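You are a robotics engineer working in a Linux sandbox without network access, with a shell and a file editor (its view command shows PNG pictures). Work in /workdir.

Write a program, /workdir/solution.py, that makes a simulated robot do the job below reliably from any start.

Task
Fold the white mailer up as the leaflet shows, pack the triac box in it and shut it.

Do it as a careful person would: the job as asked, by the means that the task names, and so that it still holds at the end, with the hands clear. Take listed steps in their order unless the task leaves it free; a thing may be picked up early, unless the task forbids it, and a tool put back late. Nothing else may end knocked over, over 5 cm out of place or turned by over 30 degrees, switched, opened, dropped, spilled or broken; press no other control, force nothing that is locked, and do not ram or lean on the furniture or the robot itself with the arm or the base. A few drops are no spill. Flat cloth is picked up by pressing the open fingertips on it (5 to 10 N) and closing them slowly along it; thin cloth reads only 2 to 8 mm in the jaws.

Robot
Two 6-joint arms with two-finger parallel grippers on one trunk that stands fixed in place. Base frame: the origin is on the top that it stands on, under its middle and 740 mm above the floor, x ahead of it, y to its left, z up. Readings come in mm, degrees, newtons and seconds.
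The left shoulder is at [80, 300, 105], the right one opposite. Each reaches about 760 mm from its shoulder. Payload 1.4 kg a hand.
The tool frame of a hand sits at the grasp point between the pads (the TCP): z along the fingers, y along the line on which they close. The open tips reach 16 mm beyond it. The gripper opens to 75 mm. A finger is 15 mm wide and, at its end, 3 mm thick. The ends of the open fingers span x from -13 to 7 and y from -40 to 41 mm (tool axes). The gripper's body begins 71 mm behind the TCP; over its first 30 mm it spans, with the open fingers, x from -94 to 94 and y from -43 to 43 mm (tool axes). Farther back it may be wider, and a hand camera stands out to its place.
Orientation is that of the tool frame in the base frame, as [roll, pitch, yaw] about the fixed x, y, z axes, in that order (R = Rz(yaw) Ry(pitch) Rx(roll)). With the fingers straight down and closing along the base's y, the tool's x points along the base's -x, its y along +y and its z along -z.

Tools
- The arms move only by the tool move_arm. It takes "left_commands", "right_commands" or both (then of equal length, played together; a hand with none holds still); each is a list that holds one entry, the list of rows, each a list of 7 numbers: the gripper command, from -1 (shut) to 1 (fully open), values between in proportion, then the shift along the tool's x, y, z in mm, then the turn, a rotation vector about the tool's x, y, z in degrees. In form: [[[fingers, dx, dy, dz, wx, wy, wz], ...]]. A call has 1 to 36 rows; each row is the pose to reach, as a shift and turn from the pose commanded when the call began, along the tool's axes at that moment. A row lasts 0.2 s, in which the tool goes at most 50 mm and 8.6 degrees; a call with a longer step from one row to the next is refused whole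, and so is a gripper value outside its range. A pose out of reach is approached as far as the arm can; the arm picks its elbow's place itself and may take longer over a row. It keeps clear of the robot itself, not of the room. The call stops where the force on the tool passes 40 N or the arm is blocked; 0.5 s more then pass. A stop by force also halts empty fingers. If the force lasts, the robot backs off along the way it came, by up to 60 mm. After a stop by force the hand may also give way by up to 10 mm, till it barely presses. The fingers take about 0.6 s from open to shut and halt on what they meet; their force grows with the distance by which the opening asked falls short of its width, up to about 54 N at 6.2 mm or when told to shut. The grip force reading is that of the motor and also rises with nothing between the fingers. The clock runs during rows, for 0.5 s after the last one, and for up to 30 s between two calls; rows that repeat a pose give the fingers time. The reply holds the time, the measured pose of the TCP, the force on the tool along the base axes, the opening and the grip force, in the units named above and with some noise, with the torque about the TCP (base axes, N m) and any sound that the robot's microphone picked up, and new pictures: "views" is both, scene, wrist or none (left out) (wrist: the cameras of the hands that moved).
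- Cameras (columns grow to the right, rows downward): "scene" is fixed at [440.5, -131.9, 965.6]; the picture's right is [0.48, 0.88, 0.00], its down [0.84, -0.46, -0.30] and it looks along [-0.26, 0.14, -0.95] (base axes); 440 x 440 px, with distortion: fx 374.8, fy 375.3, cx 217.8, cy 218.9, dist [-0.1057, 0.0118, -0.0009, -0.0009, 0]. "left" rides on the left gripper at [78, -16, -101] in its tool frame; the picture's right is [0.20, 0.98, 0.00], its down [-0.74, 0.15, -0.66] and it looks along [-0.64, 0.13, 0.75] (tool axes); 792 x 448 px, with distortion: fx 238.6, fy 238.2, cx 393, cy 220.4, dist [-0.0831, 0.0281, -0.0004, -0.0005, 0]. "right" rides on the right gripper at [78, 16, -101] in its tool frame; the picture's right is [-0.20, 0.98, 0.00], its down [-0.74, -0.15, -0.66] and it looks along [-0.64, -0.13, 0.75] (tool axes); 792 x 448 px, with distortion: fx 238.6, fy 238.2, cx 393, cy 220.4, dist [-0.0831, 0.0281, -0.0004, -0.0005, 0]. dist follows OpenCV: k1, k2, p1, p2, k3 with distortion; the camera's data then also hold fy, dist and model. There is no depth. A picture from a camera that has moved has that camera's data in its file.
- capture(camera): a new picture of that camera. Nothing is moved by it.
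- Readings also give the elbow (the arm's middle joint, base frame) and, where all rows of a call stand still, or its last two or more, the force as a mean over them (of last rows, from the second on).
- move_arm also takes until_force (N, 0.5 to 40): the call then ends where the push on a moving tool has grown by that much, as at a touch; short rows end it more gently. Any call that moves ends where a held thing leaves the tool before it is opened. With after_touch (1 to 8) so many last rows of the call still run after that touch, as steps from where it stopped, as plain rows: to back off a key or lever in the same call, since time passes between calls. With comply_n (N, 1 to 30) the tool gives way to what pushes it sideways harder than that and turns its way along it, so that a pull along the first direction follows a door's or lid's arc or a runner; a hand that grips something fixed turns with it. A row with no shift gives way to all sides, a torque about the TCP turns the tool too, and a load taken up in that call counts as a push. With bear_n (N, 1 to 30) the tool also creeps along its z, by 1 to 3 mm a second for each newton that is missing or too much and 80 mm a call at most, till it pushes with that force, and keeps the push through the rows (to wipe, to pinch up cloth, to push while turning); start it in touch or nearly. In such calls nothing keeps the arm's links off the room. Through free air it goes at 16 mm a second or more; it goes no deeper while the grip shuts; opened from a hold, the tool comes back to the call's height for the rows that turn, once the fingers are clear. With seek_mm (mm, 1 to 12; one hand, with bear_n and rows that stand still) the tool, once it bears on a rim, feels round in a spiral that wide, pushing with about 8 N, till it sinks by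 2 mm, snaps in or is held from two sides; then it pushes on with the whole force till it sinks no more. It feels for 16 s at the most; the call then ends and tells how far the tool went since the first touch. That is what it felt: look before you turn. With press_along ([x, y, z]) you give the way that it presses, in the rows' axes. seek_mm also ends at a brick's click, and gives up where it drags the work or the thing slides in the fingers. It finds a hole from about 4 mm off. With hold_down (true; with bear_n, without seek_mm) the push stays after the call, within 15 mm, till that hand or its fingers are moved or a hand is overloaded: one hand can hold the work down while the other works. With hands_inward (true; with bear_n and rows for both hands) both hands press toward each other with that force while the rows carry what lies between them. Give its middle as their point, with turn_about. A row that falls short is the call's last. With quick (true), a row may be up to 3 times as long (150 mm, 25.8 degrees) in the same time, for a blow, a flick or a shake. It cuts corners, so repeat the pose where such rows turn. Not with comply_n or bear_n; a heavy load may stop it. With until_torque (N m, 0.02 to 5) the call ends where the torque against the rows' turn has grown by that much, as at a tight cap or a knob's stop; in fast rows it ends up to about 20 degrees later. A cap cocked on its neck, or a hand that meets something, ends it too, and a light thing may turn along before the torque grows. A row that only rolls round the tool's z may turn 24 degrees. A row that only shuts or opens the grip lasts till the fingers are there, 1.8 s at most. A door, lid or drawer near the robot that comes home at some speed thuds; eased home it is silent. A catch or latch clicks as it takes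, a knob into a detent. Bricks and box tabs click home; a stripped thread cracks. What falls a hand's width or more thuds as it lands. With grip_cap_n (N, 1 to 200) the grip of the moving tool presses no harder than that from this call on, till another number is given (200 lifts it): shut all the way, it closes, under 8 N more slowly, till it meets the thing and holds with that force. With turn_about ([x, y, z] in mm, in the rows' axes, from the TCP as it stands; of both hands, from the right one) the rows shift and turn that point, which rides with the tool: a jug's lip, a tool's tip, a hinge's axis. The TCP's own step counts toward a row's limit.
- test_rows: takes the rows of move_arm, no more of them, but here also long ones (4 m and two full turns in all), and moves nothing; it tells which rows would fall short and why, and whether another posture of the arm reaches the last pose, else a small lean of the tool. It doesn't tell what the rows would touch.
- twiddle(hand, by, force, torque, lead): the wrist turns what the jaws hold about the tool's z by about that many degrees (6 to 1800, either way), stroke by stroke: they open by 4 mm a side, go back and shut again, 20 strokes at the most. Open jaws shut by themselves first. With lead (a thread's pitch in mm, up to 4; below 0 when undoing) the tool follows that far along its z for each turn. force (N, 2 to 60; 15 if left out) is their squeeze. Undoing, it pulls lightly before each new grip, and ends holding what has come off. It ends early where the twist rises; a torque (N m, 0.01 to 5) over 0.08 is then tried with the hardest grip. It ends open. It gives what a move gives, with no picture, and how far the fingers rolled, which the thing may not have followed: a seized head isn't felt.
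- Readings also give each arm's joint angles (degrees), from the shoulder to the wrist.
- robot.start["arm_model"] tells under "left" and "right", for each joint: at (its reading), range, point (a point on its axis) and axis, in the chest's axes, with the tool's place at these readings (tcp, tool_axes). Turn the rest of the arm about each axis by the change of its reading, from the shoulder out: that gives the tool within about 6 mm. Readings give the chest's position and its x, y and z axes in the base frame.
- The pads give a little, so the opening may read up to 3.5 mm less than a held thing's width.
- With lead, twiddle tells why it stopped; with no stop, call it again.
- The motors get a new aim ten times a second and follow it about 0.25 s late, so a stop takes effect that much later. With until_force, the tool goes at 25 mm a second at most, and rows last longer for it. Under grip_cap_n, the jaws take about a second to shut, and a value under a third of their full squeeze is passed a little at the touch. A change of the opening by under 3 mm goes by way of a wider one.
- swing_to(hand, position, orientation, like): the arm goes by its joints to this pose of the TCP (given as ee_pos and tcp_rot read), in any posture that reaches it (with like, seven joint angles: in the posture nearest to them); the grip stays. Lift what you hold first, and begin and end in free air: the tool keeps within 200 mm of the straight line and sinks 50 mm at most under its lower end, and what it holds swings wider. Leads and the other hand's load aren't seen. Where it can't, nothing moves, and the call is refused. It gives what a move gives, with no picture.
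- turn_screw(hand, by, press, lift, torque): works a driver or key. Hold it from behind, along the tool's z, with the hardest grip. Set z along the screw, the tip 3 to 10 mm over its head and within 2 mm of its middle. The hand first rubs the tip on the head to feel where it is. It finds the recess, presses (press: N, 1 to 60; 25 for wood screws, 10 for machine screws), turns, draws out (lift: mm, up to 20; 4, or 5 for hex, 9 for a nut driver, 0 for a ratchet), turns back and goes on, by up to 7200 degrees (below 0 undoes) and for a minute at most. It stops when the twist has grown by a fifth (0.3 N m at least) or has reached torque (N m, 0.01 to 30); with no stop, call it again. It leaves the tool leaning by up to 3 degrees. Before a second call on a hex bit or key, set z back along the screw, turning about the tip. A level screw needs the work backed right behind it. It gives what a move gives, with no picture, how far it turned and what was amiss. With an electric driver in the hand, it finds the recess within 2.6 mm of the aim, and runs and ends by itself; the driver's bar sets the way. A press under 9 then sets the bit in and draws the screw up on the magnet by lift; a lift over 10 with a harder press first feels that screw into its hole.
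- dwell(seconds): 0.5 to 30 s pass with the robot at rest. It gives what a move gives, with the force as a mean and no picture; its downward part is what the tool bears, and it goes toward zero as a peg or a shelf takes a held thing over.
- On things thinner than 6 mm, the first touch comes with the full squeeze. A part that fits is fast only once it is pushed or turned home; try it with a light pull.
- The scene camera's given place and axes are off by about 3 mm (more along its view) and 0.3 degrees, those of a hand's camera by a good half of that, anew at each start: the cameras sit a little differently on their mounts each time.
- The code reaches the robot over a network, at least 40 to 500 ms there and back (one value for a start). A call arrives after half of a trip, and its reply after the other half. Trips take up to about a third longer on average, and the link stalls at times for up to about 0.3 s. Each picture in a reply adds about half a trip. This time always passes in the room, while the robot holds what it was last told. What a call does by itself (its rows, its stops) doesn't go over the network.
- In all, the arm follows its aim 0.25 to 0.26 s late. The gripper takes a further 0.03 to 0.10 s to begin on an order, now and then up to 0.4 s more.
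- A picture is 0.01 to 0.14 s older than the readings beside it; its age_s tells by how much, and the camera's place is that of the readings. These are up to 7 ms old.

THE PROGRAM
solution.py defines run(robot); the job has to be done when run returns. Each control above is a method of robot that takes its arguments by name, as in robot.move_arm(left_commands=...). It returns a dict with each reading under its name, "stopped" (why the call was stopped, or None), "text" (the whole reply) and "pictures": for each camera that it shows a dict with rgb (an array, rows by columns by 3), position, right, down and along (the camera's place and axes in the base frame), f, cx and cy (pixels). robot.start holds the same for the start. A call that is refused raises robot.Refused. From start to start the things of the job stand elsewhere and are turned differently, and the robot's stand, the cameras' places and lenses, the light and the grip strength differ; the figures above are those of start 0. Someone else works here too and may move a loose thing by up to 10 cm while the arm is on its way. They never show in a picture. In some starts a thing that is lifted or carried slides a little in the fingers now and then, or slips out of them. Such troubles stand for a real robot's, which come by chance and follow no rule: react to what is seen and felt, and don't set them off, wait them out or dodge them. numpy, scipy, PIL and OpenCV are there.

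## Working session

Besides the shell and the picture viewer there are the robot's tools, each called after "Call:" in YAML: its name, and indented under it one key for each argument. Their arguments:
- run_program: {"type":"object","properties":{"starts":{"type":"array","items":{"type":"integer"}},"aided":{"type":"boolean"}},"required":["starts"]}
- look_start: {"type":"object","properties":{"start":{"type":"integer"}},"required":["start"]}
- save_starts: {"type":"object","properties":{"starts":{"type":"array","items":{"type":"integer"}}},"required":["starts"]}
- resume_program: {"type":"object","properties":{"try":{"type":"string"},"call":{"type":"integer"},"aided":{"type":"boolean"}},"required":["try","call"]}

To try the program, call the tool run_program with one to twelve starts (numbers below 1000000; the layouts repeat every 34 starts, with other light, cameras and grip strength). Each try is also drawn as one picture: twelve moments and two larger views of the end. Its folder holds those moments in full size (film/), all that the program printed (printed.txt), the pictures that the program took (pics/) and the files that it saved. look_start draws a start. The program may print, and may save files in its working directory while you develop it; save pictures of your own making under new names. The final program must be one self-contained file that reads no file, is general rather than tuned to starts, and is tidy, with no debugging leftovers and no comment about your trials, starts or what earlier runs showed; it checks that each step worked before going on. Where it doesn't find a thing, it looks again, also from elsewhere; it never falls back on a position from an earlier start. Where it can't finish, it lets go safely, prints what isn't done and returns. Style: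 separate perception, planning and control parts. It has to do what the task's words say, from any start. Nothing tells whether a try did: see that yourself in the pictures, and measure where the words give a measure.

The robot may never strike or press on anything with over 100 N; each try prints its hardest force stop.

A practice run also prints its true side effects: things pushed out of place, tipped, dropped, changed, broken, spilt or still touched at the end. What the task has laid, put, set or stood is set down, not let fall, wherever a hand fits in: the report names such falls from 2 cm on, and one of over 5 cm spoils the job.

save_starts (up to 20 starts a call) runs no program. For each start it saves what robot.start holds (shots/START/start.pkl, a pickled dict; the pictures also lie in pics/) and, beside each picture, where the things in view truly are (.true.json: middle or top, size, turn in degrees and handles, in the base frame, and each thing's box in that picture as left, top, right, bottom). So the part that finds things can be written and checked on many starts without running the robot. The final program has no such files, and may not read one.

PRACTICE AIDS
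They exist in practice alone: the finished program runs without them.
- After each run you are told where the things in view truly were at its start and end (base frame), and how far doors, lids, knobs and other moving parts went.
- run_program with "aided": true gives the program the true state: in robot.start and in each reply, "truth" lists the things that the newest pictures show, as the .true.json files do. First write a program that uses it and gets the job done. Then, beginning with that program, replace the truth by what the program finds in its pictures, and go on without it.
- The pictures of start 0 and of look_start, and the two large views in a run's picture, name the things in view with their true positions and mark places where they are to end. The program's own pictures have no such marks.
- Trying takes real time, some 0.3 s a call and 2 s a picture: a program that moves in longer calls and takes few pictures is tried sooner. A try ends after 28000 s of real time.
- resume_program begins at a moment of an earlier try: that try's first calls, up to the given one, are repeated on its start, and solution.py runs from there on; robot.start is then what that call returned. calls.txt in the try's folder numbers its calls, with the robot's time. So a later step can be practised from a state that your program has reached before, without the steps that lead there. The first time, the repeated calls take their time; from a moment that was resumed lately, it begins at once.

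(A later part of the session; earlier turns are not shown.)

Call:
run_program:
  starts: [79,68,64,66,69,70,71,72,74,76,77,78]
  aided: true

```text
start 79: the program ran to its end; ended at 932 s after 418 calls; force stops 0; side effects: none; picture: runs/056_start79/film.png
truly, at the start (base frame, mm): white mailer middle [182.0, 118.0, 2.0], turned 106.0 degrees; triac box middle [71.0, 448.0, 14.0], turned 177.0 degrees; white mailer inside top [178.0, 117.0, 3.0], turned 106.0 degrees; white mailer front wall middle [254.0, 139.0, 2.0], turned to 0.0 degrees (shut 90.0, open 0.0); white mailer right inner wall middle [136.0, 278.0, 2.0], turned to 0.0 degrees (shut 90.0, open 0.0); white mailer left front ear middle [283.0, 36.0, 2.0], turned to -0.0 degrees (shut 90.0, open 0.0); white mailer left inner wall middle [228.0, -42.0, 2.0], turned to 0.0 degrees (shut 90.0, open 0.0); white mailer right back ear middle [81.0, 201.0, 2.0], turned to 0.0 degrees (shut 90.0, open 0.0); white mailer left wall top middle [221.0, -16.0, 2.0], turned to -0.0 degrees (shut 90.0, open 0.0); white mailer left outer wall middle [213.0, 10.0, 2.0], turned to -0.0 degrees (shut 90.0, open 0.0); white mailer back wall middle [109.0, 97.0, 2.0], turned to -0.0 degrees (shut 90.0, open 0.0); white mailer left back ear middle [140.0, -5.0, 2.0], turned to 0.0 degrees (shut 90.0, open 0.0); white mailer right lid wing middle [11.0, 167.0, 2.0], turned to 0.0 degrees (shut 90.0, open 0.0); white mailer lid middle [38.0, 77.0, 2.0], turned to -0.0 degrees (shut 90.0, open 0.0)
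truly, at the end (base frame, mm): white mailer middle [246.0, 41.0, 2.0], turned -86.0 degrees; triac box middle [239.0, 43.0, 17.0], turned 93.0 degrees; white mailer inside top [250.0, 41.0, 3.0], turned -86.0 degrees; white mailer left wall top middle [240.0, 126.0, 50.0], turned to 79.9 degrees (shut 90.0, open 0.0); white mailer left outer wall middle [240.0, 129.0, 26.0], turned to 89.5 degrees (shut 90.0, open 0.0); white mailer left lid wing middle [241.0, 114.0, 31.0], turned to 100.7 degrees (shut 90.0, open 0.0); white mailer left front ear middle [210.0, 123.0, 25.0], turned to 89.6 degrees (shut 90.0, open 0.0); white mailer right wall top middle [253.0, -44.0, 50.0], turned to 80.1 degrees (shut 90.0, open 0.0); white mailer right back ear middle [281.0, -42.0, 24.0], turned to 89.4 degrees (shut 90.0, open 0.0); white mailer right outer wall middle [253.0, -48.0, 26.0], turned to 89.5 degrees (shut 90.0, open 0.0); white mailer right inner wall middle [252.0, -40.0, 27.0], turned to 98.9 degrees (shut 90.0, open 0.0); white mailer right lid wing middle [252.0, -33.0, 31.0], turned to 100.7 degrees (shut 90.0, open 0.0); white mailer back wall middle [297.0, 45.0, 26.0], turned to 91.6 degrees (shut 90.0, open 0.0); white mailer lid middle [247.0, 41.0, 47.0], turned to 90.9 degrees (shut 90.0, open 0.0); white mailer tuck flap middle [197.0, 37.0, 25.0], turned to 88.5 degrees (shut 90.0, open 0.0); white mailer front wall middle [194.0, 37.0, 25.0], turned to 87.1 degrees (shut 90.0, open 0.0)
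truly, parts that move: white mailer front wall turns from 90 (shut) to 0 (open) degrees: 0 at the start, 0 to 147.2 on the way, 87.1 at the end; white mailer right inner wall turns from 90 (shut) to 0 (open) degrees: 0 at the start, 0 to 114.6 on the way, 98.9 at the end; white mailer left front ear turns from 90 (shut) to 0 (open) degrees: -0 at the start, -30 to 153.3 on the way, 89.6 at the end; white mailer left inner wall turns from 90 (shut) to 0 (open) degrees: 0 at the start, 0 to 119.8 on the way, 99.1 at the end; white mailer right back ear turns from 90 (shut) to 0 (open) degrees: 0 at the start, -46.5 to 155.8 on the way, 89.4 at the end; white mailer left wall top turns from 90 (shut) to 0 (open) degrees: -0 at the start, -0 to 99 on the way, 79.9 at the end; white mailer left outer wall turns from 90 (shut) to 0 (open) degrees: -0 at the start, -0 to 90.6 on the way, 89.5 at the end; white mailer back wall turns from 90 (shut) to 0 (open) degrees: -0 at the start, -0 to 152.8 on the way, 91.6 at the end

start 68: the program ran to its end; ended at 1014 s after 412 calls; force stops 0; side effects: none; picture: runs/056_start68/film.png
truly, at the start (base frame, mm): white mailer middle [207.0, -106.0, 2.0], turned 72.0 degrees; triac box middle [95.0, 148.0, 14.0], turned -159.0 degrees; white mailer inside top [203.0, -105.0, 3.0], turned 72.0 degrees; white mailer left front ear middle [243.0, -231.0, 2.0], turned to -0.0 degrees (shut 90.0, open 0.0); white mailer front wall middle [278.0, -130.0, 2.0], turned to 0.0 degrees (shut 90.0, open 0.0); white mailer left outer wall middle [171.0, -213.0, 2.0], turned to -0.0 degrees (shut 90.0, open 0.0); white mailer left wall top middle [162.0, -239.0, 2.0], turned to -0.0 degrees (shut 90.0,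 open 0.0); white mailer left inner wall middle [154.0, -264.0, 2.0], turned to 0.0 degrees (shut 90.0, open 0.0); white mailer right inner wall middle [259.0, 52.0, 2.0], turned to 0.0 degrees (shut 90.0, open 0.0); white mailer right front ear middle [311.0, -28.0, 2.0], turned to -0.0 degrees (shut 90.0, open 0.0); white mailer right wall top middle [251.0, 27.0, 2.0], turned to 0.0 degrees (shut 90.0, open 0.0); white mailer left back ear middle [103.0, -184.0, 2.0], turned to 0.0 degrees (shut 90.0, open 0.0); white mailer right outer wall middle [242.0, 1.0, 2.0], turned to -0.0 degrees (shut 90.0, open 0.0); white mailer back wall middle [135.0, -82.0, 2.0], turned to -0.0 degrees (shut 90.0, open 0.0); white mailer right back ear middle [170.0, 19.0, 2.0], turned to 0.0 degrees (shut 90.0, open 0.0); white mailer left lid wing middle [34.0, -148.0, 2.0], turned to 0.0 degrees (shut 90.0, open 0.0)
truly, at the end (base frame, mm): white mailer middle [246.0, 15.0, 2.0], turned -89.0 degrees; triac box middle [238.0, 18.0, 17.0], turned -90.0 degrees; white mailer inside top [250.0, 15.0, 3.0], turned -89.0 degrees; white mailer left wall top middle [245.0, 101.0, 50.0], turned to 81.4 degrees (shut 90.0, open 0.0); white mailer left outer wall middle [245.0, 104.0, 26.0], turned to 89.5 degrees (shut 90.0, open 0.0); white mailer left inner wall middle [245.0, 97.0, 27.0], turned to 97.6 degrees (shut 90.0, open 0.0); white mailer left lid wing middle [245.0, 89.0, 30.0], turned to 101.0 degrees (shut 90.0, open 0.0); white mailer right wall top middle [246.0, -70.0, 50.0], turned to 84.4 degrees (shut 90.0, open 0.0); white mailer right back ear middle [275.0, -69.0, 24.0], turned to 89.4 degrees (shut 90.0, open 0.0); white mailer right outer wall middle [246.0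, -73.0, 26.0], turned to 89.4 degrees (shut 90.0, open 0.0); white mailer right inner wall middle [246.0, -66.0, 27.0], turned to 94.7 degrees (shut 90.0, open 0.0); white mailer right lid wing middle [246.0, -58.0, 30.0], turned to 100.5 degrees (shut 90.0, open 0.0); white mailer back wall middle [296.0, 16.0, 26.0], turned to 91.6 degrees (shut 90.0, open 0.0); white mailer lid middle [246.0, 15.0, 47.0], turned to 91.0 degrees (shut 90.0, open 0.0); white mailer tuck flap middle [197.0, 15.0, 24.0], turned to 88.2 degrees (shut 90.0, open 0.0); white mailer front wall middle [192.0, 15.0, 25.0], turned to 84.0 degrees (shut 90.0, open 0.0)
truly, parts that move: white mailer left front ear turns from 90 (shut) to 0 (open) degrees: -0 at the start, -26.2 to 154.8 on the way, 89.4 at the end; white mailer front wall turns from 90 (shut) to 0 (open) degrees: 0 at the start, 0 to 145.5 on the way, 84 at the end; white mailer left outer wall turns from 90 (shut) to 0 (open) degrees: -0 at the start, -0.1 to 90.6 on the way, 89.5 at the end; white mailer left wall top turns from 90 (shut) to 0 (open) degrees: -0 at the start, -0 to 98.7 on the way, 81.4 at the end; white mailer left inner wall turns from 90 (shut) to 0 (open) degrees: 0 at the start, 0 to 112.5 on the way, 97.6 at the end; white mailer right inner wall turns from 90 (shut) to 0 (open) degrees: 0 at the start, 0 to 107.8 on the way, 94.7 at the end; white mailer right front ear turns from 90 (shut) to 0 (open) degrees: -0 at the start, -26.2 to 154.2 on the way, 89.4 at the end; white mailer right wall top turns from 90 (shut) to 0 (open) degrees: 0 at the start, 0 to 98.4 on the way, 84.4 at the end

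start 64: the program ran to its end; ended at 994 s after 434 calls; force stops 0; side effects: none; picture: runs/056_start64/film.png
truly, at the start (base frame, mm): white mailer middle [205.0, -178.0, 2.0], turned 101.0 degrees; triac box middle [189.0, 181.0, 14.0], turned 1.0 degrees; white mailer inside top [201.0, -179.0, 3.0], turned 101.0 degrees; white mailer left front ear middle [298.0, -269.0, 2.0], turned to -0.0 degrees (shut 90.0, open 0.0); white mailer left inner wall middle [237.0, -342.0, 2.0], turned to 0.0 degrees (shut 90.0, open 0.0); white mailer left wall top middle [232.0, -316.0, 2.0], turned to -0.0 degrees (shut 90.0, open 0.0); white mailer left outer wall middle [226.0, -289.0, 2.0], turned to -0.0 degrees (shut 90.0, open 0.0); white mailer front wall middle [278.0, -164.0, 2.0], turned to 0.0 degrees (shut 90.0, open 0.0); white mailer left back ear middle [153.0, -298.0, 2.0], turned to 0.0 degrees (shut 90.0, open 0.0); white mailer right front ear middle [256.0, -59.0, 2.0], turned to -0.0 degrees (shut 90.0, open 0.0); white mailer back wall middle [130.0, -193.0, 2.0], turned to -0.0 degrees (shut 90.0, open 0.0); white mailer right outer wall middle [183.0, -68.0, 2.0], turned to -0.0 degrees (shut 90.0, open 0.0); white mailer left lid wing middle [75.0, -300.0, 2.0], turned to 0.0 degrees (shut 90.0, open 0.0); white mailer right wall top middle [177.0, -41.0, 2.0], turned to 0.0 degrees (shut 90.0, open 0.0); white mailer lid middle [58.0, -207.0, 2.0], turned to -0.0 degrees (shut 90.0, open 0.0); white mailer right back ear middle [111.0, -88.0, 2.0], turned to 0.0 degrees (shut 90.0, open 0.0)
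truly, at the end (base frame, mm): white mailer middle [255.0, 29.0, 2.0], turned -89.0 degrees; triac box middle [247.0, 30.0, 17.0], turned -90.0 degrees; white mailer inside top [259.0, 29.0, 3.0], turned -89.0 degrees; white mailer left wall top middle [254.0, 114.0, 49.0], turned to 94.6 degrees (shut 90.0, open 0.0); white mailer left outer wall middle [254.0, 118.0, 26.0], turned to 89.4 degrees (shut 90.0, open 0.0); white mailer left lid wing middle [254.0, 103.0, 30.0], turned to 100.9 degrees (shut 90.0, open 0.0); white mailer right wall top middle [256.0, -56.0, 50.0], turned to 81.6 degrees (shut 90.0, open 0.0); white mailer right back ear middle [285.0, -56.0, 24.0], turned to 89.4 degrees (shut 90.0, open 0.0); white mailer right outer wall middle [256.0, -59.0, 26.0], turned to 89.5 degrees (shut 90.0, open 0.0); white mailer right inner wall middle [256.0, -52.0, 27.0], turned to 97.5 degrees (shut 90.0, open 0.0); white mailer back wall middle [306.0, 30.0, 26.0], turned to 91.6 degrees (shut 90.0, open 0.0); white mailer right lid wing middle [256.0, -45.0, 30.0], turned to 100.6 degrees (shut 90.0, open 0.0); white mailer lid middle [255.0, 29.0, 47.0], turned to 91.1 degrees (shut 90.0, open 0.0); white mailer tuck flap middle [206.0, 28.0, 24.0], turned to 88.3 degrees (shut 90.0, open 0.0); white mailer front wall middle [202.0, 28.0, 25.0], turned to 85.7 degrees (shut 90.0, open 0.0)
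truly, parts that move: white mailer left front ear turns from 90 (shut) to 0 (open) degrees: -0 at the start, -35.8 to 155.3 on the way, 89.4 at the end; white mailer left inner wall turns from 90 (shut) to 0 (open) degrees: 0 at the start, 0 to 110.1 on the way, 84.5 at the end; white mailer left wall top turns from 90 (shut) to 0 (open) degrees: -0 at the start, -0 to 98.7 on the way, 94.6 at the end; white mailer left outer wall turns from 90 (shut) to 0 (open) degrees: -0 at the start, -0.2 to 90.7 on the way, 89.4 at the end; white mailer front wall turns from 90 (shut) to 0 (open) degrees: 0 at the start, 0 to 148.5 on the way, 85.7 at the end; white mailer left back ear turns from 90 (shut) to 0 (open) degrees: 0 at the start, -27.8 to 150.9 on the way, 89.4 at the end; white mailer right front ear turns from 90 (shut) to 0 (open) degrees: -0 at the start, -35.8 to 155.7 on the way, 89.4 at the end; white mailer back wall turns from 90 (shut) to 0 (open) degrees: -0 at the start, -0 to 148 on the way, 91.6 at the end

start 66: the program ran to its end; ended at 1107 s after 472 calls; force stops 0; side effects: none; picture: runs/056_start66/film.png
truly, at the start (base frame, mm): white mailer middle [225.0, -141.0, 2.0], turned 108.0 degrees; triac box middle [188.0, 196.0, 14.0], turned 81.0 degrees; white mailer inside top [221.0, -142.0, 3.0], turned 108.0 degrees; white mailer left front ear middle [329.0, -219.0, 2.0], turned to -0.0 degrees (shut 90.0, open 0.0); white mailer left inner wall middle [278.0, -299.0, 2.0], turned to 0.0 degrees (shut 90.0, open 0.0); white mailer left wall top middle [270.0, -274.0, 2.0], turned to -0.0 degrees (shut 90.0, open 0.0); white mailer left outer wall middle [261.0, -248.0, 2.0], turned to -0.0 degrees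 (shut 90.0, open 0.0); white mailer front wall middle [297.0, -117.0, 2.0], turned to 0.0 degrees (shut 90.0, open 0.0); white mailer left back ear middle [189.0, -266.0, 2.0], turned to 0.0 degrees (shut 90.0, open 0.0); white mailer back wall middle [153.0, -165.0, 2.0], turned to -0.0 degrees (shut 90.0, open 0.0); white mailer left lid wing middle [112.0, -278.0, 2.0], turned to 0.0 degrees (shut 90.0, open 0.0); white mailer right front ear middle [262.0, -16.0, 2.0], turned to -0.0 degrees (shut 90.0, open 0.0); white mailer lid middle [83.0, -188.0, 2.0], turned to -0.0 degrees (shut 90.0, open 0.0); white mailer right outer wall middle [190.0, -34.0, 2.0], turned to -0.0 degrees (shut 90.0, open 0.0); white mailer right inner wall middle [173.0, 17.0, 2.0], turned to 0.0 degrees (shut 90.0, open 0.0); white mailer right wall top middle [181.0, -8.0, 2.0], turned to 0.0 degrees (shut 90.0, open 0.0)
truly, at the end (base frame, mm): white mailer middle [288.0, -26.0, 2.0], turned -15.0 degrees; triac box middle [291.0, -5.0, 17.0], turned 164.0 degrees; white mailer inside top [289.0, -23.0, 3.0], turned -15.0 degrees; white mailer front wall middle [275.0, -76.0, 25.0], turned to 89.9 degrees (shut 90.0, open 0.0); white mailer right wall top middle [370.0, -49.0, 50.0], turned to 80.4 degrees (shut 90.0, open 0.0); white mailer right outer wall middle [374.0, -50.0, 26.0], turned to 89.5 degrees (shut 90.0, open 0.0); white mailer right inner wall middle [367.0, -48.0, 27.0], turned to 98.6 degrees (shut 90.0, open 0.0); white mailer right lid wing middle [371.0, -24.0, 97.0], turned to 81.7 degrees (shut 90.0, open 0.0); white mailer tuck flap middle [292.0, -15.0, 150.0], turned to 70.8 degrees (shut 90.0, open 0.0); white mailer lid middle [299.0, 13.0, 99.0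], turned to 9.3 degrees (shut 90.0, open 0.0); white mailer back wall middle [302.0, 23.0, 26.0], turned to 91.4 degrees (shut 90.0, open 0.0); white mailer left lid wing middle [223.0, 17.0, 97.0], turned to 97.8 degrees (shut 90.0, open 0.0); white mailer left wall top middle [206.0, -4.0, 50.0], turned to 82.0 degrees (shut 90.0, open 0.0); white mailer left inner wall middle [210.0, -5.0, 27.0], turned to 97.1 degrees (shut 90.0, open 0.0); white mailer left outer wall middle [203.0, -3.0, 26.0], turned to 89.5 degrees (shut 90.0, open 0.0)
truly, parts that move: white mailer left front ear turns from 90 (shut) to 0 (open) degrees: -0 at the start, -49 to 155 on the way, 89.4 at the end; white mailer left inner wall turns from 90 (shut) to 0 (open) degrees: 0 at the start, 0 to 109.5 on the way, 97.1 at the end; white mailer left wall top turns from 90 (shut) to 0 (open) degrees: -0 at the start, -0 to 98.7 on the way, 82 at the end; white mailer left outer wall turns from 90 (shut) to 0 (open) degrees: -0 at the start, -0.1 to 90.6 on the way, 89.5 at the end; white mailer front wall turns from 90 (shut) to 0 (open) degrees: 0 at the start, 0 to 152.5 on the way, 89.9 at the end; white mailer left back ear turns from 90 (shut) to 0 (open) degrees: 0 at the start, -27.8 to 148.1 on the way, 89.4 at the end; white mailer back wall turns from 90 (shut) to 0 (open) degrees: -0 at the start, -0.1 to 148 on the way, 91.4 at the end; white mailer left lid wing turns from 90 (shut) to 0 (open) degrees: 0 at the start, 0 to 172 on the way, 97.8 at the end

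start 69: the program ran to its end; ended at 1143 s after 442 calls; force stops 0; side effects: none; picture: runs/056_start69/film.png
truly, at the start (base frame, mm): white mailer middle [215.0, 161.0, 2.0], turned 55.0 degrees; triac box middle [156.0, 513.0, 14.0], turned -122.0 degrees; white mailer inside top [212.0, 164.0, 3.0], turned 55.0 degrees; white mailer right inner wall middle [311.0, 298.0, 2.0], turned to 0.0 degrees (shut 90.0, open 0.0); white mailer right wall top middle [296.0, 276.0, 2.0], turned to 0.0 degrees (shut 90.0, open 0.0); white mailer right front ear middle [337.0, 206.0, 2.0], turned to -0.0 degrees (shut 90.0, open 0.0); white mailer right outer wall middle [280.0, 253.0, 2.0], turned to -0.0 degrees (shut 90.0, open 0.0); white mailer right back ear middle [216.0, 292.0, 2.0], turned to 0.0 degrees (shut 90.0, open 0.0); white mailer front wall middle [277.0, 118.0, 2.0], turned to 0.0 degrees (shut 90.0, open 0.0); white mailer right lid wing middle [146.0, 325.0, 2.0], turned to 0.0 degrees (shut 90.0, open 0.0); white mailer back wall middle [153.0, 205.0, 2.0], turned to -0.0 degrees (shut 90.0, open 0.0); white mailer lid middle [93.0, 247.0, 2.0], turned to -0.0 degrees (shut 90.0, open 0.0); white mailer left front ear middle [215.0, 31.0, 2.0], turned to -0.0 degrees (shut 90.0, open 0.0); white mailer left outer wall middle [151.0, 69.0, 2.0], turned to -0.0 degrees (shut 90.0, open 0.0); white mailer left back ear middle [93.0, 116.0, 2.0], turned to 0.0 degrees (shut 90.0, open 0.0); white mailer left wall top middle [135.0, 47.0, 2.0], turned to -0.0 degrees (shut 90.0, open 0.0)
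truly, at the end (base frame, mm): white mailer middle [254.0, 33.0, 2.0], turned -87.0 degrees; triac box middle [245.0, 38.0, 17.0], turned 92.0 degrees; white mailer inside top [258.0, 33.0, 3.0], turned -87.0 degrees; white mailer left wall top middle [250.0, 118.0, 50.0], turned to 80.9 degrees (shut 90.0, open 0.0); white mailer left outer wall middle [250.0, 122.0, 26.0], turned to 89.5 degrees (shut 90.0, open 0.0); white mailer left inner wall middle [250.0, 114.0, 27.0], turned to 98.1 degrees (shut 90.0, open 0.0); white mailer left lid wing middle [250.0, 107.0, 30.0], turned to 101.1 degrees (shut 90.0, open 0.0); white mailer right wall top middle [258.0, -52.0, 50.0], turned to 83.3 degrees (shut 90.0, open 0.0); white mailer right back ear middle [287.0, -50.0, 24.0], turned to 89.4 degrees (shut 90.0, open 0.0); white mailer right outer wall middle [259.0, -55.0, 26.0], turned to 89.4 degrees (shut 90.0, open 0.0); white mailer right inner wall middle [258.0, -48.0, 27.0], turned to 95.7 degrees (shut 90.0, open 0.0); white mailer right lid wing middle [258.0, -40.0, 31.0], turned to 101.3 degrees (shut 90.0, open 0.0); white mailer back wall middle [305.0, 36.0, 26.0], turned to 91.6 degrees (shut 90.0, open 0.0); white mailer lid middle [254.0, 33.0, 47.0], turned to 91.0 degrees (shut 90.0, open 0.0); white mailer tuck flap middle [205.0, 30.0, 24.0], turned to 88.5 degrees (shut 90.0, open 0.0); white mailer front wall middle [202.0, 30.0, 25.0], turned to 88.8 degrees (shut 90.0, open 0.0)
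truly, parts that move: white mailer right inner wall turns from 90 (shut) to 0 (open) degrees: 0 at the start, 0 to 111.7 on the way, 95.7 at the end; white mailer right wall top turns from 90 (shut) to 0 (open) degrees: 0 at the start, 0 to 98.2 on the way, 83.3 at the end; white mailer right front ear turns from 90 (shut) to 0 (open) degrees: -0 at the start, -22.2 to 152.3 on the way, 89.4 at the end; white mailer right outer wall turns from 90 (shut) to 0 (open) degrees: -0 at the start, -0 to 90.6 on the way, 89.4 at the end; white mailer right back ear turns from 90 (shut) to 0 (open) degrees: 0 at the start, -21.9 to 151.9 on the way, 89.4 at the end; white mailer front wall turns from 90 (shut) to 0 (open) degrees: 0 at the start, 0 to 144 on the way, 88.8 at the end; white mailer right lid wing turns from 90 (shut) to 0 (open) degrees: 0 at the start, 0 to 172 on the way, 101.3 at the end; white mailer back wall turns from 90 (shut) to 0 (open) degrees: -0 at the start, -0 to 145.6 on the way, 91.6 at the end

start 70: the program ran to its end; ended at 975 s after 418 calls; force stops 0; side effects: none; picture: runs/056_start70/film.png
truly, at the start (base frame, mm): white mailer middle [152.0, 56.0, 2.0], turned 67.0 degrees; triac box middle [199.0, 411.0, 14.0], turned 50.0 degrees; white mailer inside top [148.0, 58.0, 3.0], turned 67.0 degrees; white mailer left front ear middle [179.0, -71.0, 2.0], turned to -0.0 degrees (shut 90.0, open 0.0); white mailer right inner wall middle [217.0, 209.0, 2.0], turned to 0.0 degrees (shut 90.0, open 0.0); white mailer right lid wing middle [50.0, 202.0, 2.0], turned to 0.0 degrees (shut 90.0, open 0.0); white mailer right back ear middle [126.0, 184.0, 2.0], turned to 0.0 degrees (shut 90.0, open 0.0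); white mailer right wall top middle [207.0, 185.0, 2.0], turned to 0.0 degrees (shut 90.0, open 0.0); white mailer front wall middle [221.0, 27.0, 2.0], turned to 0.0 degrees (shut 90.0, open 0.0); white mailer left inner wall middle [87.0, -97.0, 2.0], turned to 0.0 degrees (shut 90.0, open 0.0); white mailer left wall top middle [98.0, -73.0, 2.0], turned to -0.0 degrees (shut 90.0, open 0.0); white mailer right outer wall middle [196.0, 160.0, 2.0], turned to -0.0 degrees (shut 90.0, open 0.0); white mailer left outer wall middle [108.0, -47.0, 2.0], turned to -0.0 degrees (shut 90.0, open 0.0); white mailer right front ear middle [262.0, 126.0, 2.0], turned to -0.0 degrees (shut 90.0, open 0.0)
truly, at the end (base frame, mm): white mailer middle [260.0, 30.0, 2.0], turned -88.0 degrees; triac box middle [252.0, 30.0, 17.0], turned -91.0 degrees; white mailer inside top [264.0, 30.0, 3.0], turned -88.0 degrees; white mailer left wall top middle [258.0, 115.0, 50.0], turned to 79.8 degrees (shut 90.0, open 0.0); white mailer left outer wall middle [257.0, 118.0, 26.0], turned to 89.5 degrees (shut 90.0, open 0.0); white mailer left inner wall middle [258.0, 111.0, 28.0], turned to 99.2 degrees (shut 90.0, open 0.0); white mailer left lid wing middle [258.0, 104.0, 30.0], turned to 100.8 degrees (shut 90.0, open 0.0); white mailer right wall top middle [263.0, -55.0, 50.0], turned to 77.5 degrees (shut 90.0, open 0.0); white mailer right back ear middle [292.0, -54.0, 24.0], turned to 89.5 degrees (shut 90.0, open 0.0); white mailer right outer wall middle [263.0, -58.0, 26.0], turned to 89.6 degrees (shut 90.0, open 0.0); white mailer right inner wall middle [263.0, -51.0, 28.0], turned to 101.5 degrees (shut 90.0, open 0.0); white mailer right lid wing middle [262.0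, -44.0, 30.0], turned to 100.8 degrees (shut 90.0, open 0.0); white mailer back wall middle [311.0, 32.0, 26.0], turned to 91.6 degrees (shut 90.0, open 0.0); white mailer lid middle [260.0, 30.0, 47.0], turned to 91.0 degrees (shut 90.0, open 0.0); white mailer tuck flap middle [211.0, 28.0, 24.0], turned to 88.5 degrees (shut 90.0, open 0.0); white mailer front wall middle [208.0, 28.0, 25.0], turned to 88.8 degrees (shut 90.0, open 0.0)
truly, parts that move: white mailer left front ear turns from 90 (shut) to 0 (open) degrees: -0 at the start, -35.8 to 156.5 on the way, 89.4 at the end; white mailer right inner wall turns from 90 (shut) to 0 (open) degrees: 0 at the start, 0 to 111.3 on the way, 101.5 at the end; white mailer right lid wing turns from 90 (shut) to 0 (open) degrees: 0 at the start, 0 to 172 on the way, 100.8 at the end; white mailer right back ear turns from 90 (shut) to 0 (open) degrees: 0 at the start, -33 to 149 on the way, 89.5 at the end; white mailer right wall top turns from 90 (shut) to 0 (open) degrees: 0 at the start, 0 to 98.9 on the way, 77.5 at the end; white mailer front wall turns from 90 (shut) to 0 (open) degrees: 0 at the start, 0 to 148.5 on the way, 88.8 at the end; white mailer left inner wall turns from 90 (shut) to 0 (open) degrees: 0 at the start, 0 to 115.1 on the way, 99.2 at the end; white mailer left wall top turns from 90 (shut) to 0 (open) degrees: -0 at the start, -0 to 98.5 on the way, 79.8 at the end

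start 71: the program ran to its end; ended at 934 s after 422 calls; force stops 0; side effects: none; picture: runs/056_start71/film.png
truly, at the start (base frame, mm): white mailer middle [229.0, -225.0, 2.0], turned 88.0 degrees; triac box middle [169.0, 102.0, 14.0], turned -85.0 degrees; white mailer inside top [225.0, -225.0, 3.0], turned 88.0 degrees; white mailer left front ear middle [299.0, -335.0, 2.0], turned to -0.0 degrees (shut 90.0, open 0.0); white mailer front wall middle [305.0, -228.0, 2.0], turned to 0.0 degrees (shut 90.0, open 0.0); white mailer left outer wall middle [225.0, -337.0, 2.0], turned to -0.0 degrees (shut 90.0, open 0.0); white mailer left wall top middle [223.0, -365.0, 2.0], turned to -0.0 degrees (shut 90.0, open 0.0); white mailer right front ear middle [308.0, -121.0, 2.0], turned to -0.0 degrees (shut 90.0, open 0.0); white mailer left inner wall middle [222.0, -391.0, 2.0], turned to 0.0 degrees (shut 90.0, open 0.0); white mailer right outer wall middle [234.0, -113.0, 2.0], turned to -0.0 degrees (shut 90.0, open 0.0); white mailer left back ear middle [151.0, -329.0, 2.0], turned to 0.0 degrees (shut 90.0, open 0.0); white mailer back wall middle [154.0, -222.0, 2.0], turned to -0.0 degrees (shut 90.0, open 0.0); white mailer right wall top middle [235.0, -85.0, 2.0], turned to 0.0 degrees (shut 90.0, open 0.0); white mailer right inner wall middle [237.0, -59.0, 2.0], turned to 0.0 degrees (shut 90.0, open 0.0); white mailer left lid wing middle [75.0, -313.0, 2.0], turned to 0.0 degrees (shut 90.0, open 0.0); white mailer lid middle [80.0, -219.0, 2.0], turned to -0.0 degrees (shut 90.0, open 0.0)
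truly, at the end (base frame, mm): white mailer middle [252.0, 39.0, 2.0], turned -87.0 degrees; triac box middle [241.0, 43.0, 17.0], turned -88.0 degrees; white mailer inside top [256.0, 39.0, 3.0], turned -87.0 degrees; white mailer left wall top middle [247.0, 124.0, 50.0], turned to 89.2 degrees (shut 90.0, open 0.0); white mailer left outer wall middle [247.0, 127.0, 26.0], turned to 89.4 degrees (shut 90.0, open 0.0); white mailer left inner wall middle [247.0, 120.0, 26.0], turned to 89.9 degrees (shut 90.0, open 0.0); white mailer left lid wing middle [247.0, 113.0, 31.0], turned to 100.7 degrees (shut 90.0, open 0.0); white mailer right wall top middle [257.0, -46.0, 50.0], turned to 80.4 degrees (shut 90.0, open 0.0); white mailer right back ear middle [285.0, -44.0, 24.0], turned to 89.4 degrees (shut 90.0, open 0.0); white mailer right outer wall middle [257.0, -49.0, 26.0], turned to 89.5 degrees (shut 90.0, open 0.0); white mailer right inner wall middle [256.0, -42.0, 27.0], turned to 98.6 degrees (shut 90.0, open 0.0); white mailer right lid wing middle [256.0, -35.0, 31.0], turned to 100.9 degrees (shut 90.0, open 0.0); white mailer back wall middle [303.0, 42.0, 26.0], turned to 91.6 degrees (shut 90.0, open 0.0); white mailer lid middle [252.0, 39.0, 47.0], turned to 90.9 degrees (shut 90.0, open 0.0); white mailer tuck flap middle [203.0, 36.0, 25.0], turned to 88.5 degrees (shut 90.0, open 0.0); white mailer front wall middle [200.0, 36.0, 25.0], turned to 88.0 degrees (shut 90.0, open 0.0)
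truly, parts that move: white mailer left front ear turns from 90 (shut) to 0 (open) degrees: -0 at the start, -48.6 to 154.8 on the way, 89.4 at the end; white mailer front wall turns from 90 (shut) to 0 (open) degrees: 0 at the start, 0 to 152.2 on the way, 88 at the end; white mailer left outer wall turns from 90 (shut) to 0 (open) degrees: -0 at the start, -0.2 to 90.6 on the way, 89.4 at the end; white mailer left wall top turns from 90 (shut) to 0 (open) degrees: -0 at the start, -0 to 98.5 on the way, 89.2 at the end; white mailer right front ear turns from 90 (shut) to 0 (open) degrees: -0 at the start, -49.9 to 154 on the way, 89.4 at the end; white mailer left inner wall turns from 90 (shut) to 0 (open) degrees: 0 at the start, 0 to 114 on the way, 89.9 at the end; white mailer right outer wall turns from 90 (shut) to 0 (open) degrees: -0 at the start, -0 to 90.6 on the way, 89.5 at the end; white mailer left back ear turns from 90 (shut) to 0 (open) degrees: 0 at the start, -27.9 to 150.8 on the way, 89.4 at the end

start 72: the program ran to its end; ended at 988 s after 431 calls; force stops 0; side effects: none; picture: runs/056_start72/film.png
truly, at the start (base frame, mm): white mailer middle [194.0, -152.0, 2.0], turned 98.0 degrees; white mailer inside top [190.0, -153.0, 3.0], turned 98.0 degrees; white mailer left front ear middle [283.0, -247.0, 2.0], turned to -0.0 degrees (shut 90.0, open 0.0); white mailer left inner wall middle [218.0, -317.0, 2.0], turned to 0.0 degrees (shut 90.0, open 0.0); white mailer left wall top middle [214.0, -290.0, 2.0], turned to -0.0 degrees (shut 90.0, open 0.0); white mailer left outer wall middle [210.0, -263.0, 2.0], turned to -0.0 degrees (shut 90.0, open 0.0); white mailer front wall middle [268.0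, -141.0, 2.0], turned to 0.0 degrees (shut 90.0, open 0.0); white mailer left back ear middle [136.0, -269.0, 2.0], turned to 0.0 degrees (shut 90.0, open 0.0); white mailer right front ear middle [251.0, -35.0, 2.0], turned to -0.0 degrees (shut 90.0, open 0.0); white mailer back wall middle [119.0, -163.0, 2.0], turned to -0.0 degrees (shut 90.0, open 0.0); white mailer right outer wall middle [177.0, -41.0, 2.0], turned to -0.0 degrees (shut 90.0, open 0.0); white mailer left lid wing middle [59.0, -267.0, 2.0], turned to 0.0 degrees (shut 90.0, open 0.0); white mailer right inner wall middle [169.0, 12.0, 2.0], turned to 0.0 degrees (shut 90.0, open 0.0); white mailer right wall top middle [173.0, -14.0, 2.0], turned to 0.0 degrees (shut 90.0, open 0.0); white mailer lid middle [46.0, -174.0, 2.0], turned to -0.0 degrees (shut 90.0, open 0.0); white mailer right back ear middle [105.0, -57.0, 2.0], turned to 0.0 degrees (shut 90.0, open 0.0)
truly, at the end (base frame, mm): white mailer middle [260.0, 33.0, 2.0], turned -86.0 degrees; triac box middle [253.0, 36.0, 17.0], turned 94.0 degrees; white mailer inside top [264.0, 34.0, 3.0], turned -86.0 degrees; white mailer left wall top middle [254.0, 118.0, 50.0], turned to 81.0 degrees (shut 90.0, open 0.0); white mailer left outer wall middle [254.0, 122.0, 26.0], turned to 89.5 degrees (shut 90.0, open 0.0); white mailer left lid wing middle [255.0, 107.0, 30.0], turned to 100.7 degrees (shut 90.0, open 0.0); white mailer right wall top middle [266.0, -52.0, 50.0], turned to 77.8 degrees (shut 90.0, open 0.0); white mailer right back ear middle [295.0, -50.0, 24.0], turned to 89.5 degrees (shut 90.0, open 0.0); white mailer right outer wall middle [266.0, -55.0, 26.0], turned to 89.5 degrees (shut 90.0, open 0.0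); white mailer right inner wall middle [266.0, -48.0, 28.0], turned to 101.2 degrees (shut 90.0, open 0.0); white mailer right lid wing middle [265.0, -40.0, 30.0], turned to 100.8 degrees (shut 90.0, open 0.0); white mailer back wall middle [311.0, 37.0, 26.0], turned to 91.6 degrees (shut 90.0, open 0.0); white mailer lid middle [260.0, 33.0, 47.0], turned to 91.0 degrees (shut 90.0, open 0.0); white mailer tuck flap middle [211.0, 30.0, 24.0], turned to 88.5 degrees (shut 90.0, open 0.0); white mailer front wall middle [208.0, 30.0, 25.0], turned to 88.8 degrees (shut 90.0, open 0.0)
truly, parts that move: white mailer left front ear turns from 90 (shut) to 0 (open) degrees: -0 at the start, -27.9 to 153.6 on the way, 89.4 at the end; white mailer left inner wall turns from 90 (shut) to 0 (open) degrees: 0 at the start, 0 to 115 on the way, 98 at the end; white mailer left wall top turns from 90 (shut) to 0 (open) degrees: -0 at the start, -0 to 98.8 on the way, 81 at the end; white mailer left outer wall turns from 90 (shut) to 0 (open) degrees: -0 at the start, -0.1 to 90.6 on the way, 89.5 at the end; white mailer front wall turns from 90 (shut) to 0 (open) degrees: 0 at the start, 0 to 146.6 on the way, 88.8 at the end; white mailer left back ear turns from 90 (shut) to 0 (open) degrees: 0 at the start, -38.4 to 148.3 on the way, 89.4 at the end; white mailer right front ear turns from 90 (shut) to 0 (open) degrees: -0 at the start, -27.9 to 152 on the way, 89.4 at the end; white mailer back wall turns from 90 (shut) to 0 (open) degrees: -0 at the start, -0 to 150.7 on the way, 91.6 at the end

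start 74: the program ran to its end; ended at 1066 s after 457 calls; force stops 0; side effects: none; picture: runs/056_start74/film.png
truly, at the start (base frame, mm): white mailer middle [160.0, 140.0, 2.0], turned 98.0 degrees; triac box middle [127.0, 575.0, 14.0], turned -125.0 degrees; white mailer inside top [156.0, 140.0, 3.0], turned 98.0 degrees; white mailer right front ear middle [218.0, 257.0, 2.0], turned to -0.0 degrees (shut 90.0, open 0.0); white mailer front wall middle [235.0, 151.0, 2.0], turned to 0.0 degrees (shut 90.0, open 0.0); white mailer right outer wall middle [144.0, 251.0, 2.0], turned to -0.0 degrees (shut 90.0, open 0.0); white mailer right wall top middle [140.0, 278.0, 2.0], turned to 0.0 degrees (shut 90.0, open 0.0); white mailer right inner wall middle [136.0, 305.0, 2.0], turned to 0.0 degrees (shut 90.0, open 0.0); white mailer left front ear middle [249.0, 45.0, 2.0], turned to -0.0 degrees (shut 90.0, open 0.0); white mailer right back ear middle [71.0, 235.0, 2.0], turned to 0.0 degrees (shut 90.0, open 0.0); white mailer left outer wall middle [177.0, 29.0, 2.0], turned to -0.0 degrees (shut 90.0, open 0.0); white mailer left inner wall middle [185.0, -24.0, 2.0], turned to 0.0 degrees (shut 90.0, open 0.0); white mailer back wall middle [85.0, 129.0, 2.0], turned to -0.0 degrees (shut 90.0, open 0.0); white mailer left wall top middle [181.0, 2.0, 2.0], turned to -0.0 degrees (shut 90.0, open 0.0); white mailer left back ear middle [103.0, 23.0, 2.0], turned to 0.0 degrees (shut 90.0, open 0.0); white mailer right lid wing middle [-3.0, 211.0, 2.0], turned to 0.0 degrees (shut 90.0, open 0.0)
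truly, at the end (base frame, mm): white mailer middle [258.0, 24.0, 2.0], turned -88.0 degrees; triac box middle [249.0, 31.0, 17.0], turned 93.0 degrees; white mailer inside top [262.0, 24.0, 3.0], turned -88.0 degrees; white mailer left wall top middle [254.0, 109.0, 50.0], turned to 79.1 degrees (shut 90.0, open 0.0); white mailer left outer wall middle [254.0, 113.0, 26.0], turned to 89.5 degrees (shut 90.0, open 0.0); white mailer left inner wall middle [254.0, 106.0, 28.0], turned to 99.9 degrees (shut 90.0, open 0.0); white mailer left lid wing middle [254.0, 98.0, 30.0], turned to 100.7 degrees (shut 90.0, open 0.0); white mailer right wall top middle [261.0, -61.0, 50.0], turned to 81.4 degrees (shut 90.0, open 0.0); white mailer right back ear middle [290.0, -60.0, 24.0], turned to 89.4 degrees (shut 90.0, open 0.0); white mailer right outer wall middle [262.0, -64.0, 26.0], turned to 89.5 degrees (shut 90.0, open 0.0); white mailer right inner wall middle [261.0, -57.0, 27.0], turned to 97.7 degrees (shut 90.0, open 0.0); white mailer right lid wing middle [261.0, -50.0, 30.0], turned to 100.7 degrees (shut 90.0, open 0.0); white mailer back wall middle [308.0, 26.0, 26.0], turned to 91.6 degrees (shut 90.0, open 0.0); white mailer lid middle [258.0, 24.0, 47.0], turned to 91.0 degrees (shut 90.0, open 0.0); white mailer tuck flap middle [209.0, 22.0, 24.0], turned to 88.2 degrees (shut 90.0, open 0.0); white mailer front wall middle [204.0, 22.0, 25.0], turned to 83.4 degrees (shut 90.0, open 0.0)
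truly, parts that move: white mailer right front ear turns from 90 (shut) to 0 (open) degrees: -0 at the start, -36.4 to 154.9 on the way, 89.4 at the end; white mailer front wall turns from 90 (shut) to 0 (open) degrees: 0 at the start, -0.1 to 148.6 on the way, 83.4 at the end; white mailer right outer wall turns from 90 (shut) to 0 (open) degrees: -0 at the start, -0.1 to 90.6 on the way, 89.5 at the end; white mailer right wall top turns from 90 (shut) to 0 (open) degrees: 0 at the start, 0 to 98.5 on the way, 81.4 at the end; white mailer right inner wall turns from 90 (shut) to 0 (open) degrees: 0 at the start, 0 to 115.9 on the way, 97.7 at the end; white mailer left front ear turns from 90 (shut) to 0 (open) degrees: -0 at the start, -36.4 to 154.7 on the way, 89.4 at the end; white mailer right back ear turns from 90 (shut) to 0 (open) degrees: 0 at the start, -27.7 to 151.7 on the way, 89.4 at the end; white mailer left outer wall turns from 90 (shut) to 0 (open) degrees: -0 at the start, -0.3 to 90.6 on the way, 89.5 at the end

start 76: the program ran to its end; ended at 1122 s after 442 calls; force stops 0; side effects: none; picture: runs/056_start76/film.png
truly, at the start (base frame, mm): white mailer middle [178.0, 26.0, 2.0], turned 120.0 degrees; triac box middle [205.0, 367.0, 14.0], turned -175.0 degrees; white mailer inside top [174.0, 24.0, 3.0], turned 120.0 degrees; white mailer left inner wall middle [260.0, -118.0, 2.0], turned to 0.0 degrees (shut 90.0, open 0.0); white mailer left wall top middle [247.0, -95.0, 2.0], turned to -0.0 degrees (shut 90.0, open 0.0); white mailer left outer wall middle [233.0, -71.0, 2.0], turned to -0.0 degrees (shut 90.0, open 0.0); white mailer left front ear middle [295.0, -30.0, 2.0], turned to -0.0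 degrees (shut 90.0, open 0.0); white mailer left back ear middle [166.0, -103.0, 2.0], turned to 0.0 degrees (shut 90.0, open 0.0); white mailer left lid wing middle [93.0, -130.0, 2.0], turned to 0.0 degrees (shut 90.0, open 0.0); white mailer right inner wall middle [95.0, 171.0, 2.0], turned to 0.0 degrees (shut 90.0, open 0.0); white mailer right front ear middle [189.0, 156.0, 2.0], turned to -0.0 degrees (shut 90.0, open 0.0); white mailer front wall middle [243.0, 64.0, 2.0], turned to 0.0 degrees (shut 90.0, open 0.0); white mailer right wall top middle [108.0, 148.0, 2.0], turned to 0.0 degrees (shut 90.0, open 0.0); white mailer back wall middle [112.0, -11.0, 2.0], turned to -0.0 degrees (shut 90.0, open 0.0); white mailer right outer wall middle [122.0, 124.0, 2.0], turned to -0.0 degrees (shut 90.0, open 0.0); white mailer lid middle [48.0, -48.0, 2.0], turned to -0.0 degrees (shut 90.0, open 0.0)
truly, at the end (base frame, mm): white mailer middle [247.0, 33.0, 2.0], turned -88.0 degrees; triac box middle [240.0, 35.0, 17.0], turned 92.0 degrees; white mailer inside top [251.0, 33.0, 3.0], turned -88.0 degrees; white mailer left wall top middle [244.0, 118.0, 50.0], turned to 84.0 degrees (shut 90.0, open 0.0); white mailer left outer wall middle [244.0, 121.0, 26.0], turned to 89.4 degrees (shut 90.0, open 0.0); white mailer left inner wall middle [244.0, 114.0, 27.0], turned to 95.1 degrees (shut 90.0, open 0.0); white mailer left lid wing middle [244.0, 107.0, 30.0], turned to 101.2 degrees (shut 90.0, open 0.0); white mailer right wall top middle [251.0, -52.0, 50.0], turned to 82.5 degrees (shut 90.0, open 0.0); white mailer right back ear middle [280.0, -51.0, 24.0], turned to 89.4 degrees (shut 90.0, open 0.0); white mailer right outer wall middle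 [251.0, -55.0, 26.0], turned to 89.4 degrees (shut 90.0, open 0.0); white mailer right inner wall middle [251.0, -48.0, 27.0], turned to 96.6 degrees (shut 90.0, open 0.0); white mailer right lid wing middle [250.0, -41.0, 30.0], turned to 101.1 degrees (shut 90.0, open 0.0); white mailer back wall middle [298.0, 35.0, 26.0], turned to 91.6 degrees (shut 90.0, open 0.0); white mailer lid middle [248.0, 33.0, 47.0], turned to 91.0 degrees (shut 90.0, open 0.0); white mailer tuck flap middle [198.0, 31.0, 24.0], turned to 88.5 degrees (shut 90.0, open 0.0); white mailer front wall middle [195.0, 31.0, 25.0], turned to 88.7 degrees (shut 90.0, open 0.0)
truly, parts that move: white mailer left inner wall turns from 90 (shut) to 0 (open) degrees: 0 at the start, 0 to 106.5 on the way, 95.1 at the end; white mailer left wall top turns from 90 (shut) to 0 (open) degrees: -0 at the start, -0 to 98.9 on the way, 84 at the end; white mailer left outer wall turns from 90 (shut) to 0 (open) degrees: -0 at the start, -0.3 to 90.7 on the way, 89.4 at the end; white mailer left front ear turns from 90 (shut) to 0 (open) degrees: -0 at the start, -41 to 155 on the way, 89.5 at the end; white mailer left back ear turns from 90 (shut) to 0 (open) degrees: 0 at the start, -25.4 to 149.9 on the way, 89.4 at the end; white mailer left lid wing turns from 90 (shut) to 0 (open) degrees: 0 at the start, 0 to 172 on the way, 101.2 at the end; white mailer right inner wall turns from 90 (shut) to 0 (open) degrees: 0 at the start, 0 to 105.2 on the way, 96.6 at the end; white mailer right front ear turns from 90 (shut) to 0 (open) degrees: -0 at the start, -41 to 155.6 on the way, 89.4 at the end

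start 77: the program ran to its end; ended at 1090 s after 433 calls; force stops 0; side effects: none; picture: runs/056_start77/film.png
truly, at the start (base frame, mm): white mailer middle [154.0, 21.0, 2.0], turned 85.0 degrees; triac box middle [44.0, 480.0, 14.0], turned -67.0 degrees; white mailer inside top [150.0, 21.0, 3.0], turned 85.0 degrees; white mailer right front ear middle [237.0, 121.0, 2.0], turned to -0.0 degrees (shut 90.0, open 0.0); white mailer right inner wall middle [168.0, 186.0, 2.0], turned to 0.0 degrees (shut 90.0, open 0.0); white mailer right wall top middle [166.0, 160.0, 2.0], turned to 0.0 degrees (shut 90.0, open 0.0); white mailer left front ear middle [219.0, -92.0, 2.0], turned to -0.0 degrees (shut 90.0, open 0.0); white mailer right outer wall middle [164.0, 133.0, 2.0], turned to -0.0 degrees (shut 90.0, open 0.0); white mailer left inner wall middle [140.0, -145.0, 2.0], turned to 0.0 degrees (shut 90.0, open 0.0); white mailer left wall top middle [142.0, -119.0, 2.0], turned to -0.0 degrees (shut 90.0, open 0.0); white mailer front wall middle [229.0, 14.0, 2.0], turned to 0.0 degrees (shut 90.0, open 0.0); white mailer left outer wall middle [145.0, -92.0, 2.0], turned to -0.0 degrees (shut 90.0, open 0.0); white mailer right back ear middle [89.0, 133.0, 2.0], turned to 0.0 degrees (shut 90.0, open 0.0); white mailer left back ear middle [71.0, -80.0, 2.0], turned to 0.0 degrees (shut 90.0, open 0.0); white mailer back wall middle [79.0, 27.0, 2.0], turned to -0.0 degrees (shut 90.0, open 0.0); white mailer right lid wing middle [12.0, 127.0, 2.0], turned to 0.0 degrees (shut 90.0, open 0.0)
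truly, at the end (base frame, mm): white mailer middle [254.0, 32.0, 2.0], turned -88.0 degrees; triac box middle [243.0, 35.0, 17.0], turned 91.0 degrees; white mailer inside top [258.0, 32.0, 3.0], turned -88.0 degrees; white mailer left wall top middle [251.0, 117.0, 50.0], turned to 80.4 degrees (shut 90.0, open 0.0); white mailer left outer wall middle [251.0, 121.0, 26.0], turned to 89.5 degrees (shut 90.0, open 0.0); white mailer left inner wall middle [251.0, 113.0, 27.0], turned to 98.7 degrees (shut 90.0, open 0.0); white mailer left lid wing middle [251.0, 106.0, 30.0], turned to 101.2 degrees (shut 90.0, open 0.0); white mailer right wall top middle [257.0, -53.0, 50.0], turned to 80.7 degrees (shut 90.0, open 0.0); white mailer right back ear middle [286.0, -52.0, 24.0], turned to 89.4 degrees (shut 90.0, open 0.0); white mailer right outer wall middle [257.0, -56.0, 26.0], turned to 89.5 degrees (shut 90.0, open 0.0); white mailer back wall middle [305.0, 34.0, 26.0], turned to 91.6 degrees (shut 90.0, open 0.0); white mailer right inner wall middle [257.0, -49.0, 27.0], turned to 98.4 degrees (shut 90.0, open 0.0); white mailer lid middle [255.0, 32.0, 47.0], turned to 91.0 degrees (shut 90.0, open 0.0); white mailer right lid wing middle [257.0, -42.0, 30.0], turned to 100.9 degrees (shut 90.0, open 0.0); white mailer tuck flap middle [205.0, 30.0, 24.0], turned to 88.5 degrees (shut 90.0, open 0.0); white mailer front wall middle [202.0, 30.0, 25.0], turned to 88.8 degrees (shut 90.0, open 0.0)
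truly, parts that move: white mailer right front ear turns from 90 (shut) to 0 (open) degrees: -0 at the start, -17.8 to 154.7 on the way, 89.4 at the end; white mailer right inner wall turns from 90 (shut) to 0 (open) degrees: 0 at the start, 0 to 118.8 on the way, 98.4 at the end; white mailer right wall top turns from 90 (shut) to 0 (open) degrees: 0 at the start, 0 to 98.4 on the way, 80.7 at the end; white mailer left front ear turns from 90 (shut) to 0 (open) degrees: -0 at the start, -17.8 to 155.4 on the way, 89.4 at the end; white mailer right outer wall turns from 90 (shut) to 0 (open) degrees: -0 at the start, -0 to 90.6 on the way, 89.5 at the end; white mailer left inner wall turns from 90 (shut) to 0 (open) degrees: 0 at the start, 0 to 120.1 on the way, 98.7 at the end; white mailer left wall top turns from 90 (shut) to 0 (open) degrees: -0 at the start, -0 to 98.5 on the way, 80.4 at the end; white mailer front wall turns from 90 (shut) to 0 (open) degrees: 0 at the start, 0 to 142.4 on the way, 88.8 at the end

start 78: the program ran to its end; ended at 962 s after 412 calls; force stops 0; side effects: none; picture: runs/056_start78/film.png
truly, at the start (base frame, mm): white mailer middle [151.0, 47.0, 2.0], turned 124.0 degrees; triac box middle [151.0, 426.0, 14.0], turned -93.0 degrees; white mailer inside top [148.0, 45.0, 3.0], turned 124.0 degrees; white mailer left inner wall middle [243.0, -92.0, 2.0], turned to 0.0 degrees (shut 90.0, open 0.0); white mailer left wall top middle [229.0, -70.0, 2.0], turned to -0.0 degrees (shut 90.0, open 0.0); white mailer left outer wall middle [214.0, -47.0, 2.0], turned to -0.0 degrees (shut 90.0, open 0.0); white mailer left front ear middle [272.0, -1.0, 2.0], turned to -0.0 degrees (shut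 90.0, open 0.0); white mailer left back ear middle [149.0, -83.0, 2.0], turned to 0.0 degrees (shut 90.0, open 0.0); white mailer left lid wing middle [78.0, -115.0, 2.0], turned to 0.0 degrees (shut 90.0, open 0.0); white mailer right inner wall middle [59.0, 185.0, 2.0], turned to 0.0 degrees (shut 90.0, open 0.0); white mailer right front ear middle [154.0, 177.0, 2.0], turned to -0.0 degrees (shut 90.0, open 0.0); white mailer right wall top middle [74.0, 163.0, 2.0], turned to 0.0 degrees (shut 90.0, open 0.0); white mailer front wall middle [214.0, 89.0, 2.0], turned to 0.0 degrees (shut 90.0, open 0.0); white mailer right outer wall middle [89.0, 141.0, 2.0], turned to -0.0 degrees (shut 90.0, open 0.0); white mailer back wall middle [88.0, 5.0, 2.0], turned to -0.0 degrees (shut 90.0, open 0.0)
truly, at the end (base frame, mm): white mailer middle [262.0, 30.0, 2.0], turned -88.0 degrees; triac box middle [252.0, 30.0, 17.0], turned 92.0 degrees; white mailer inside top [266.0, 30.0, 3.0], turned -88.0 degrees; white mailer left wall top middle [259.0, 115.0, 49.0], turned to 94.0 degrees (shut 90.0, open 0.0); white mailer left outer wall middle [259.0, 118.0, 26.0], turned to 89.4 degrees (shut 90.0, open 0.0); white mailer left inner wall middle [259.0, 111.0, 26.0], turned to 85.2 degrees (shut 90.0, open 0.0); white mailer left lid wing middle [259.0, 104.0, 30.0], turned to 100.7 degrees (shut 90.0, open 0.0); white mailer right wall top middle [266.0, -55.0, 50.0], turned to 82.5 degrees (shut 90.0, open 0.0); white mailer right back ear middle [294.0, -54.0, 24.0], turned to 89.4 degrees (shut 90.0, open 0.0); white mailer right outer wall middle [266.0, -59.0, 26.0], turned to 89.4 degrees (shut 90.0, open 0.0); white mailer right inner wall middle [265.0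, -52.0, 27.0], turned to 96.6 degrees (shut 90.0, open 0.0); white mailer right lid wing middle [265.0, -44.0, 30.0], turned to 100.8 degrees (shut 90.0, open 0.0); white mailer back wall middle [313.0, 32.0, 26.0], turned to 91.6 degrees (shut 90.0, open 0.0); white mailer lid middle [263.0, 30.0, 47.0], turned to 91.1 degrees (shut 90.0, open 0.0); white mailer tuck flap middle [213.0, 28.0, 24.0], turned to 88.3 degrees (shut 90.0, open 0.0); white mailer front wall middle [209.0, 28.0, 25.0], turned to 86.3 degrees (shut 90.0, open 0.0)
truly, parts that move: white mailer left inner wall turns from 90 (shut) to 0 (open) degrees: 0 at the start, 0 to 110.5 on the way, 85.2 at the end; white mailer left wall top turns from 90 (shut) to 0 (open) degrees: -0 at the start, -0 to 98.5 on the way, 94 at the end; white mailer left outer wall turns from 90 (shut) to 0 (open) degrees: -0 at the start, -0.3 to 90.7 on the way, 89.4 at the end; white mailer left front ear turns from 90 (shut) to 0 (open) degrees: -0 at the start, -49.2 to 157.8 on the way, 89.4 at the end; white mailer left back ear turns from 90 (shut) to 0 (open) degrees: 0 at the start, -22.8 to 149.1 on the way, 89.4 at the end; white mailer left lid wing turns from 90 (shut) to 0 (open) degrees: 0 at the start, 0 to 172 on the way, 100.7 at the end; white mailer right inner wall turns from 90 (shut) to 0 (open) degrees: 0 at the start, 0 to 110.2 on the way, 96.6 at the end; white mailer right front ear turns from 90 (shut) to 0 (open) degrees: -0 at the start, -53.7 to 153.3 on the way, 89.4 at the end
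```

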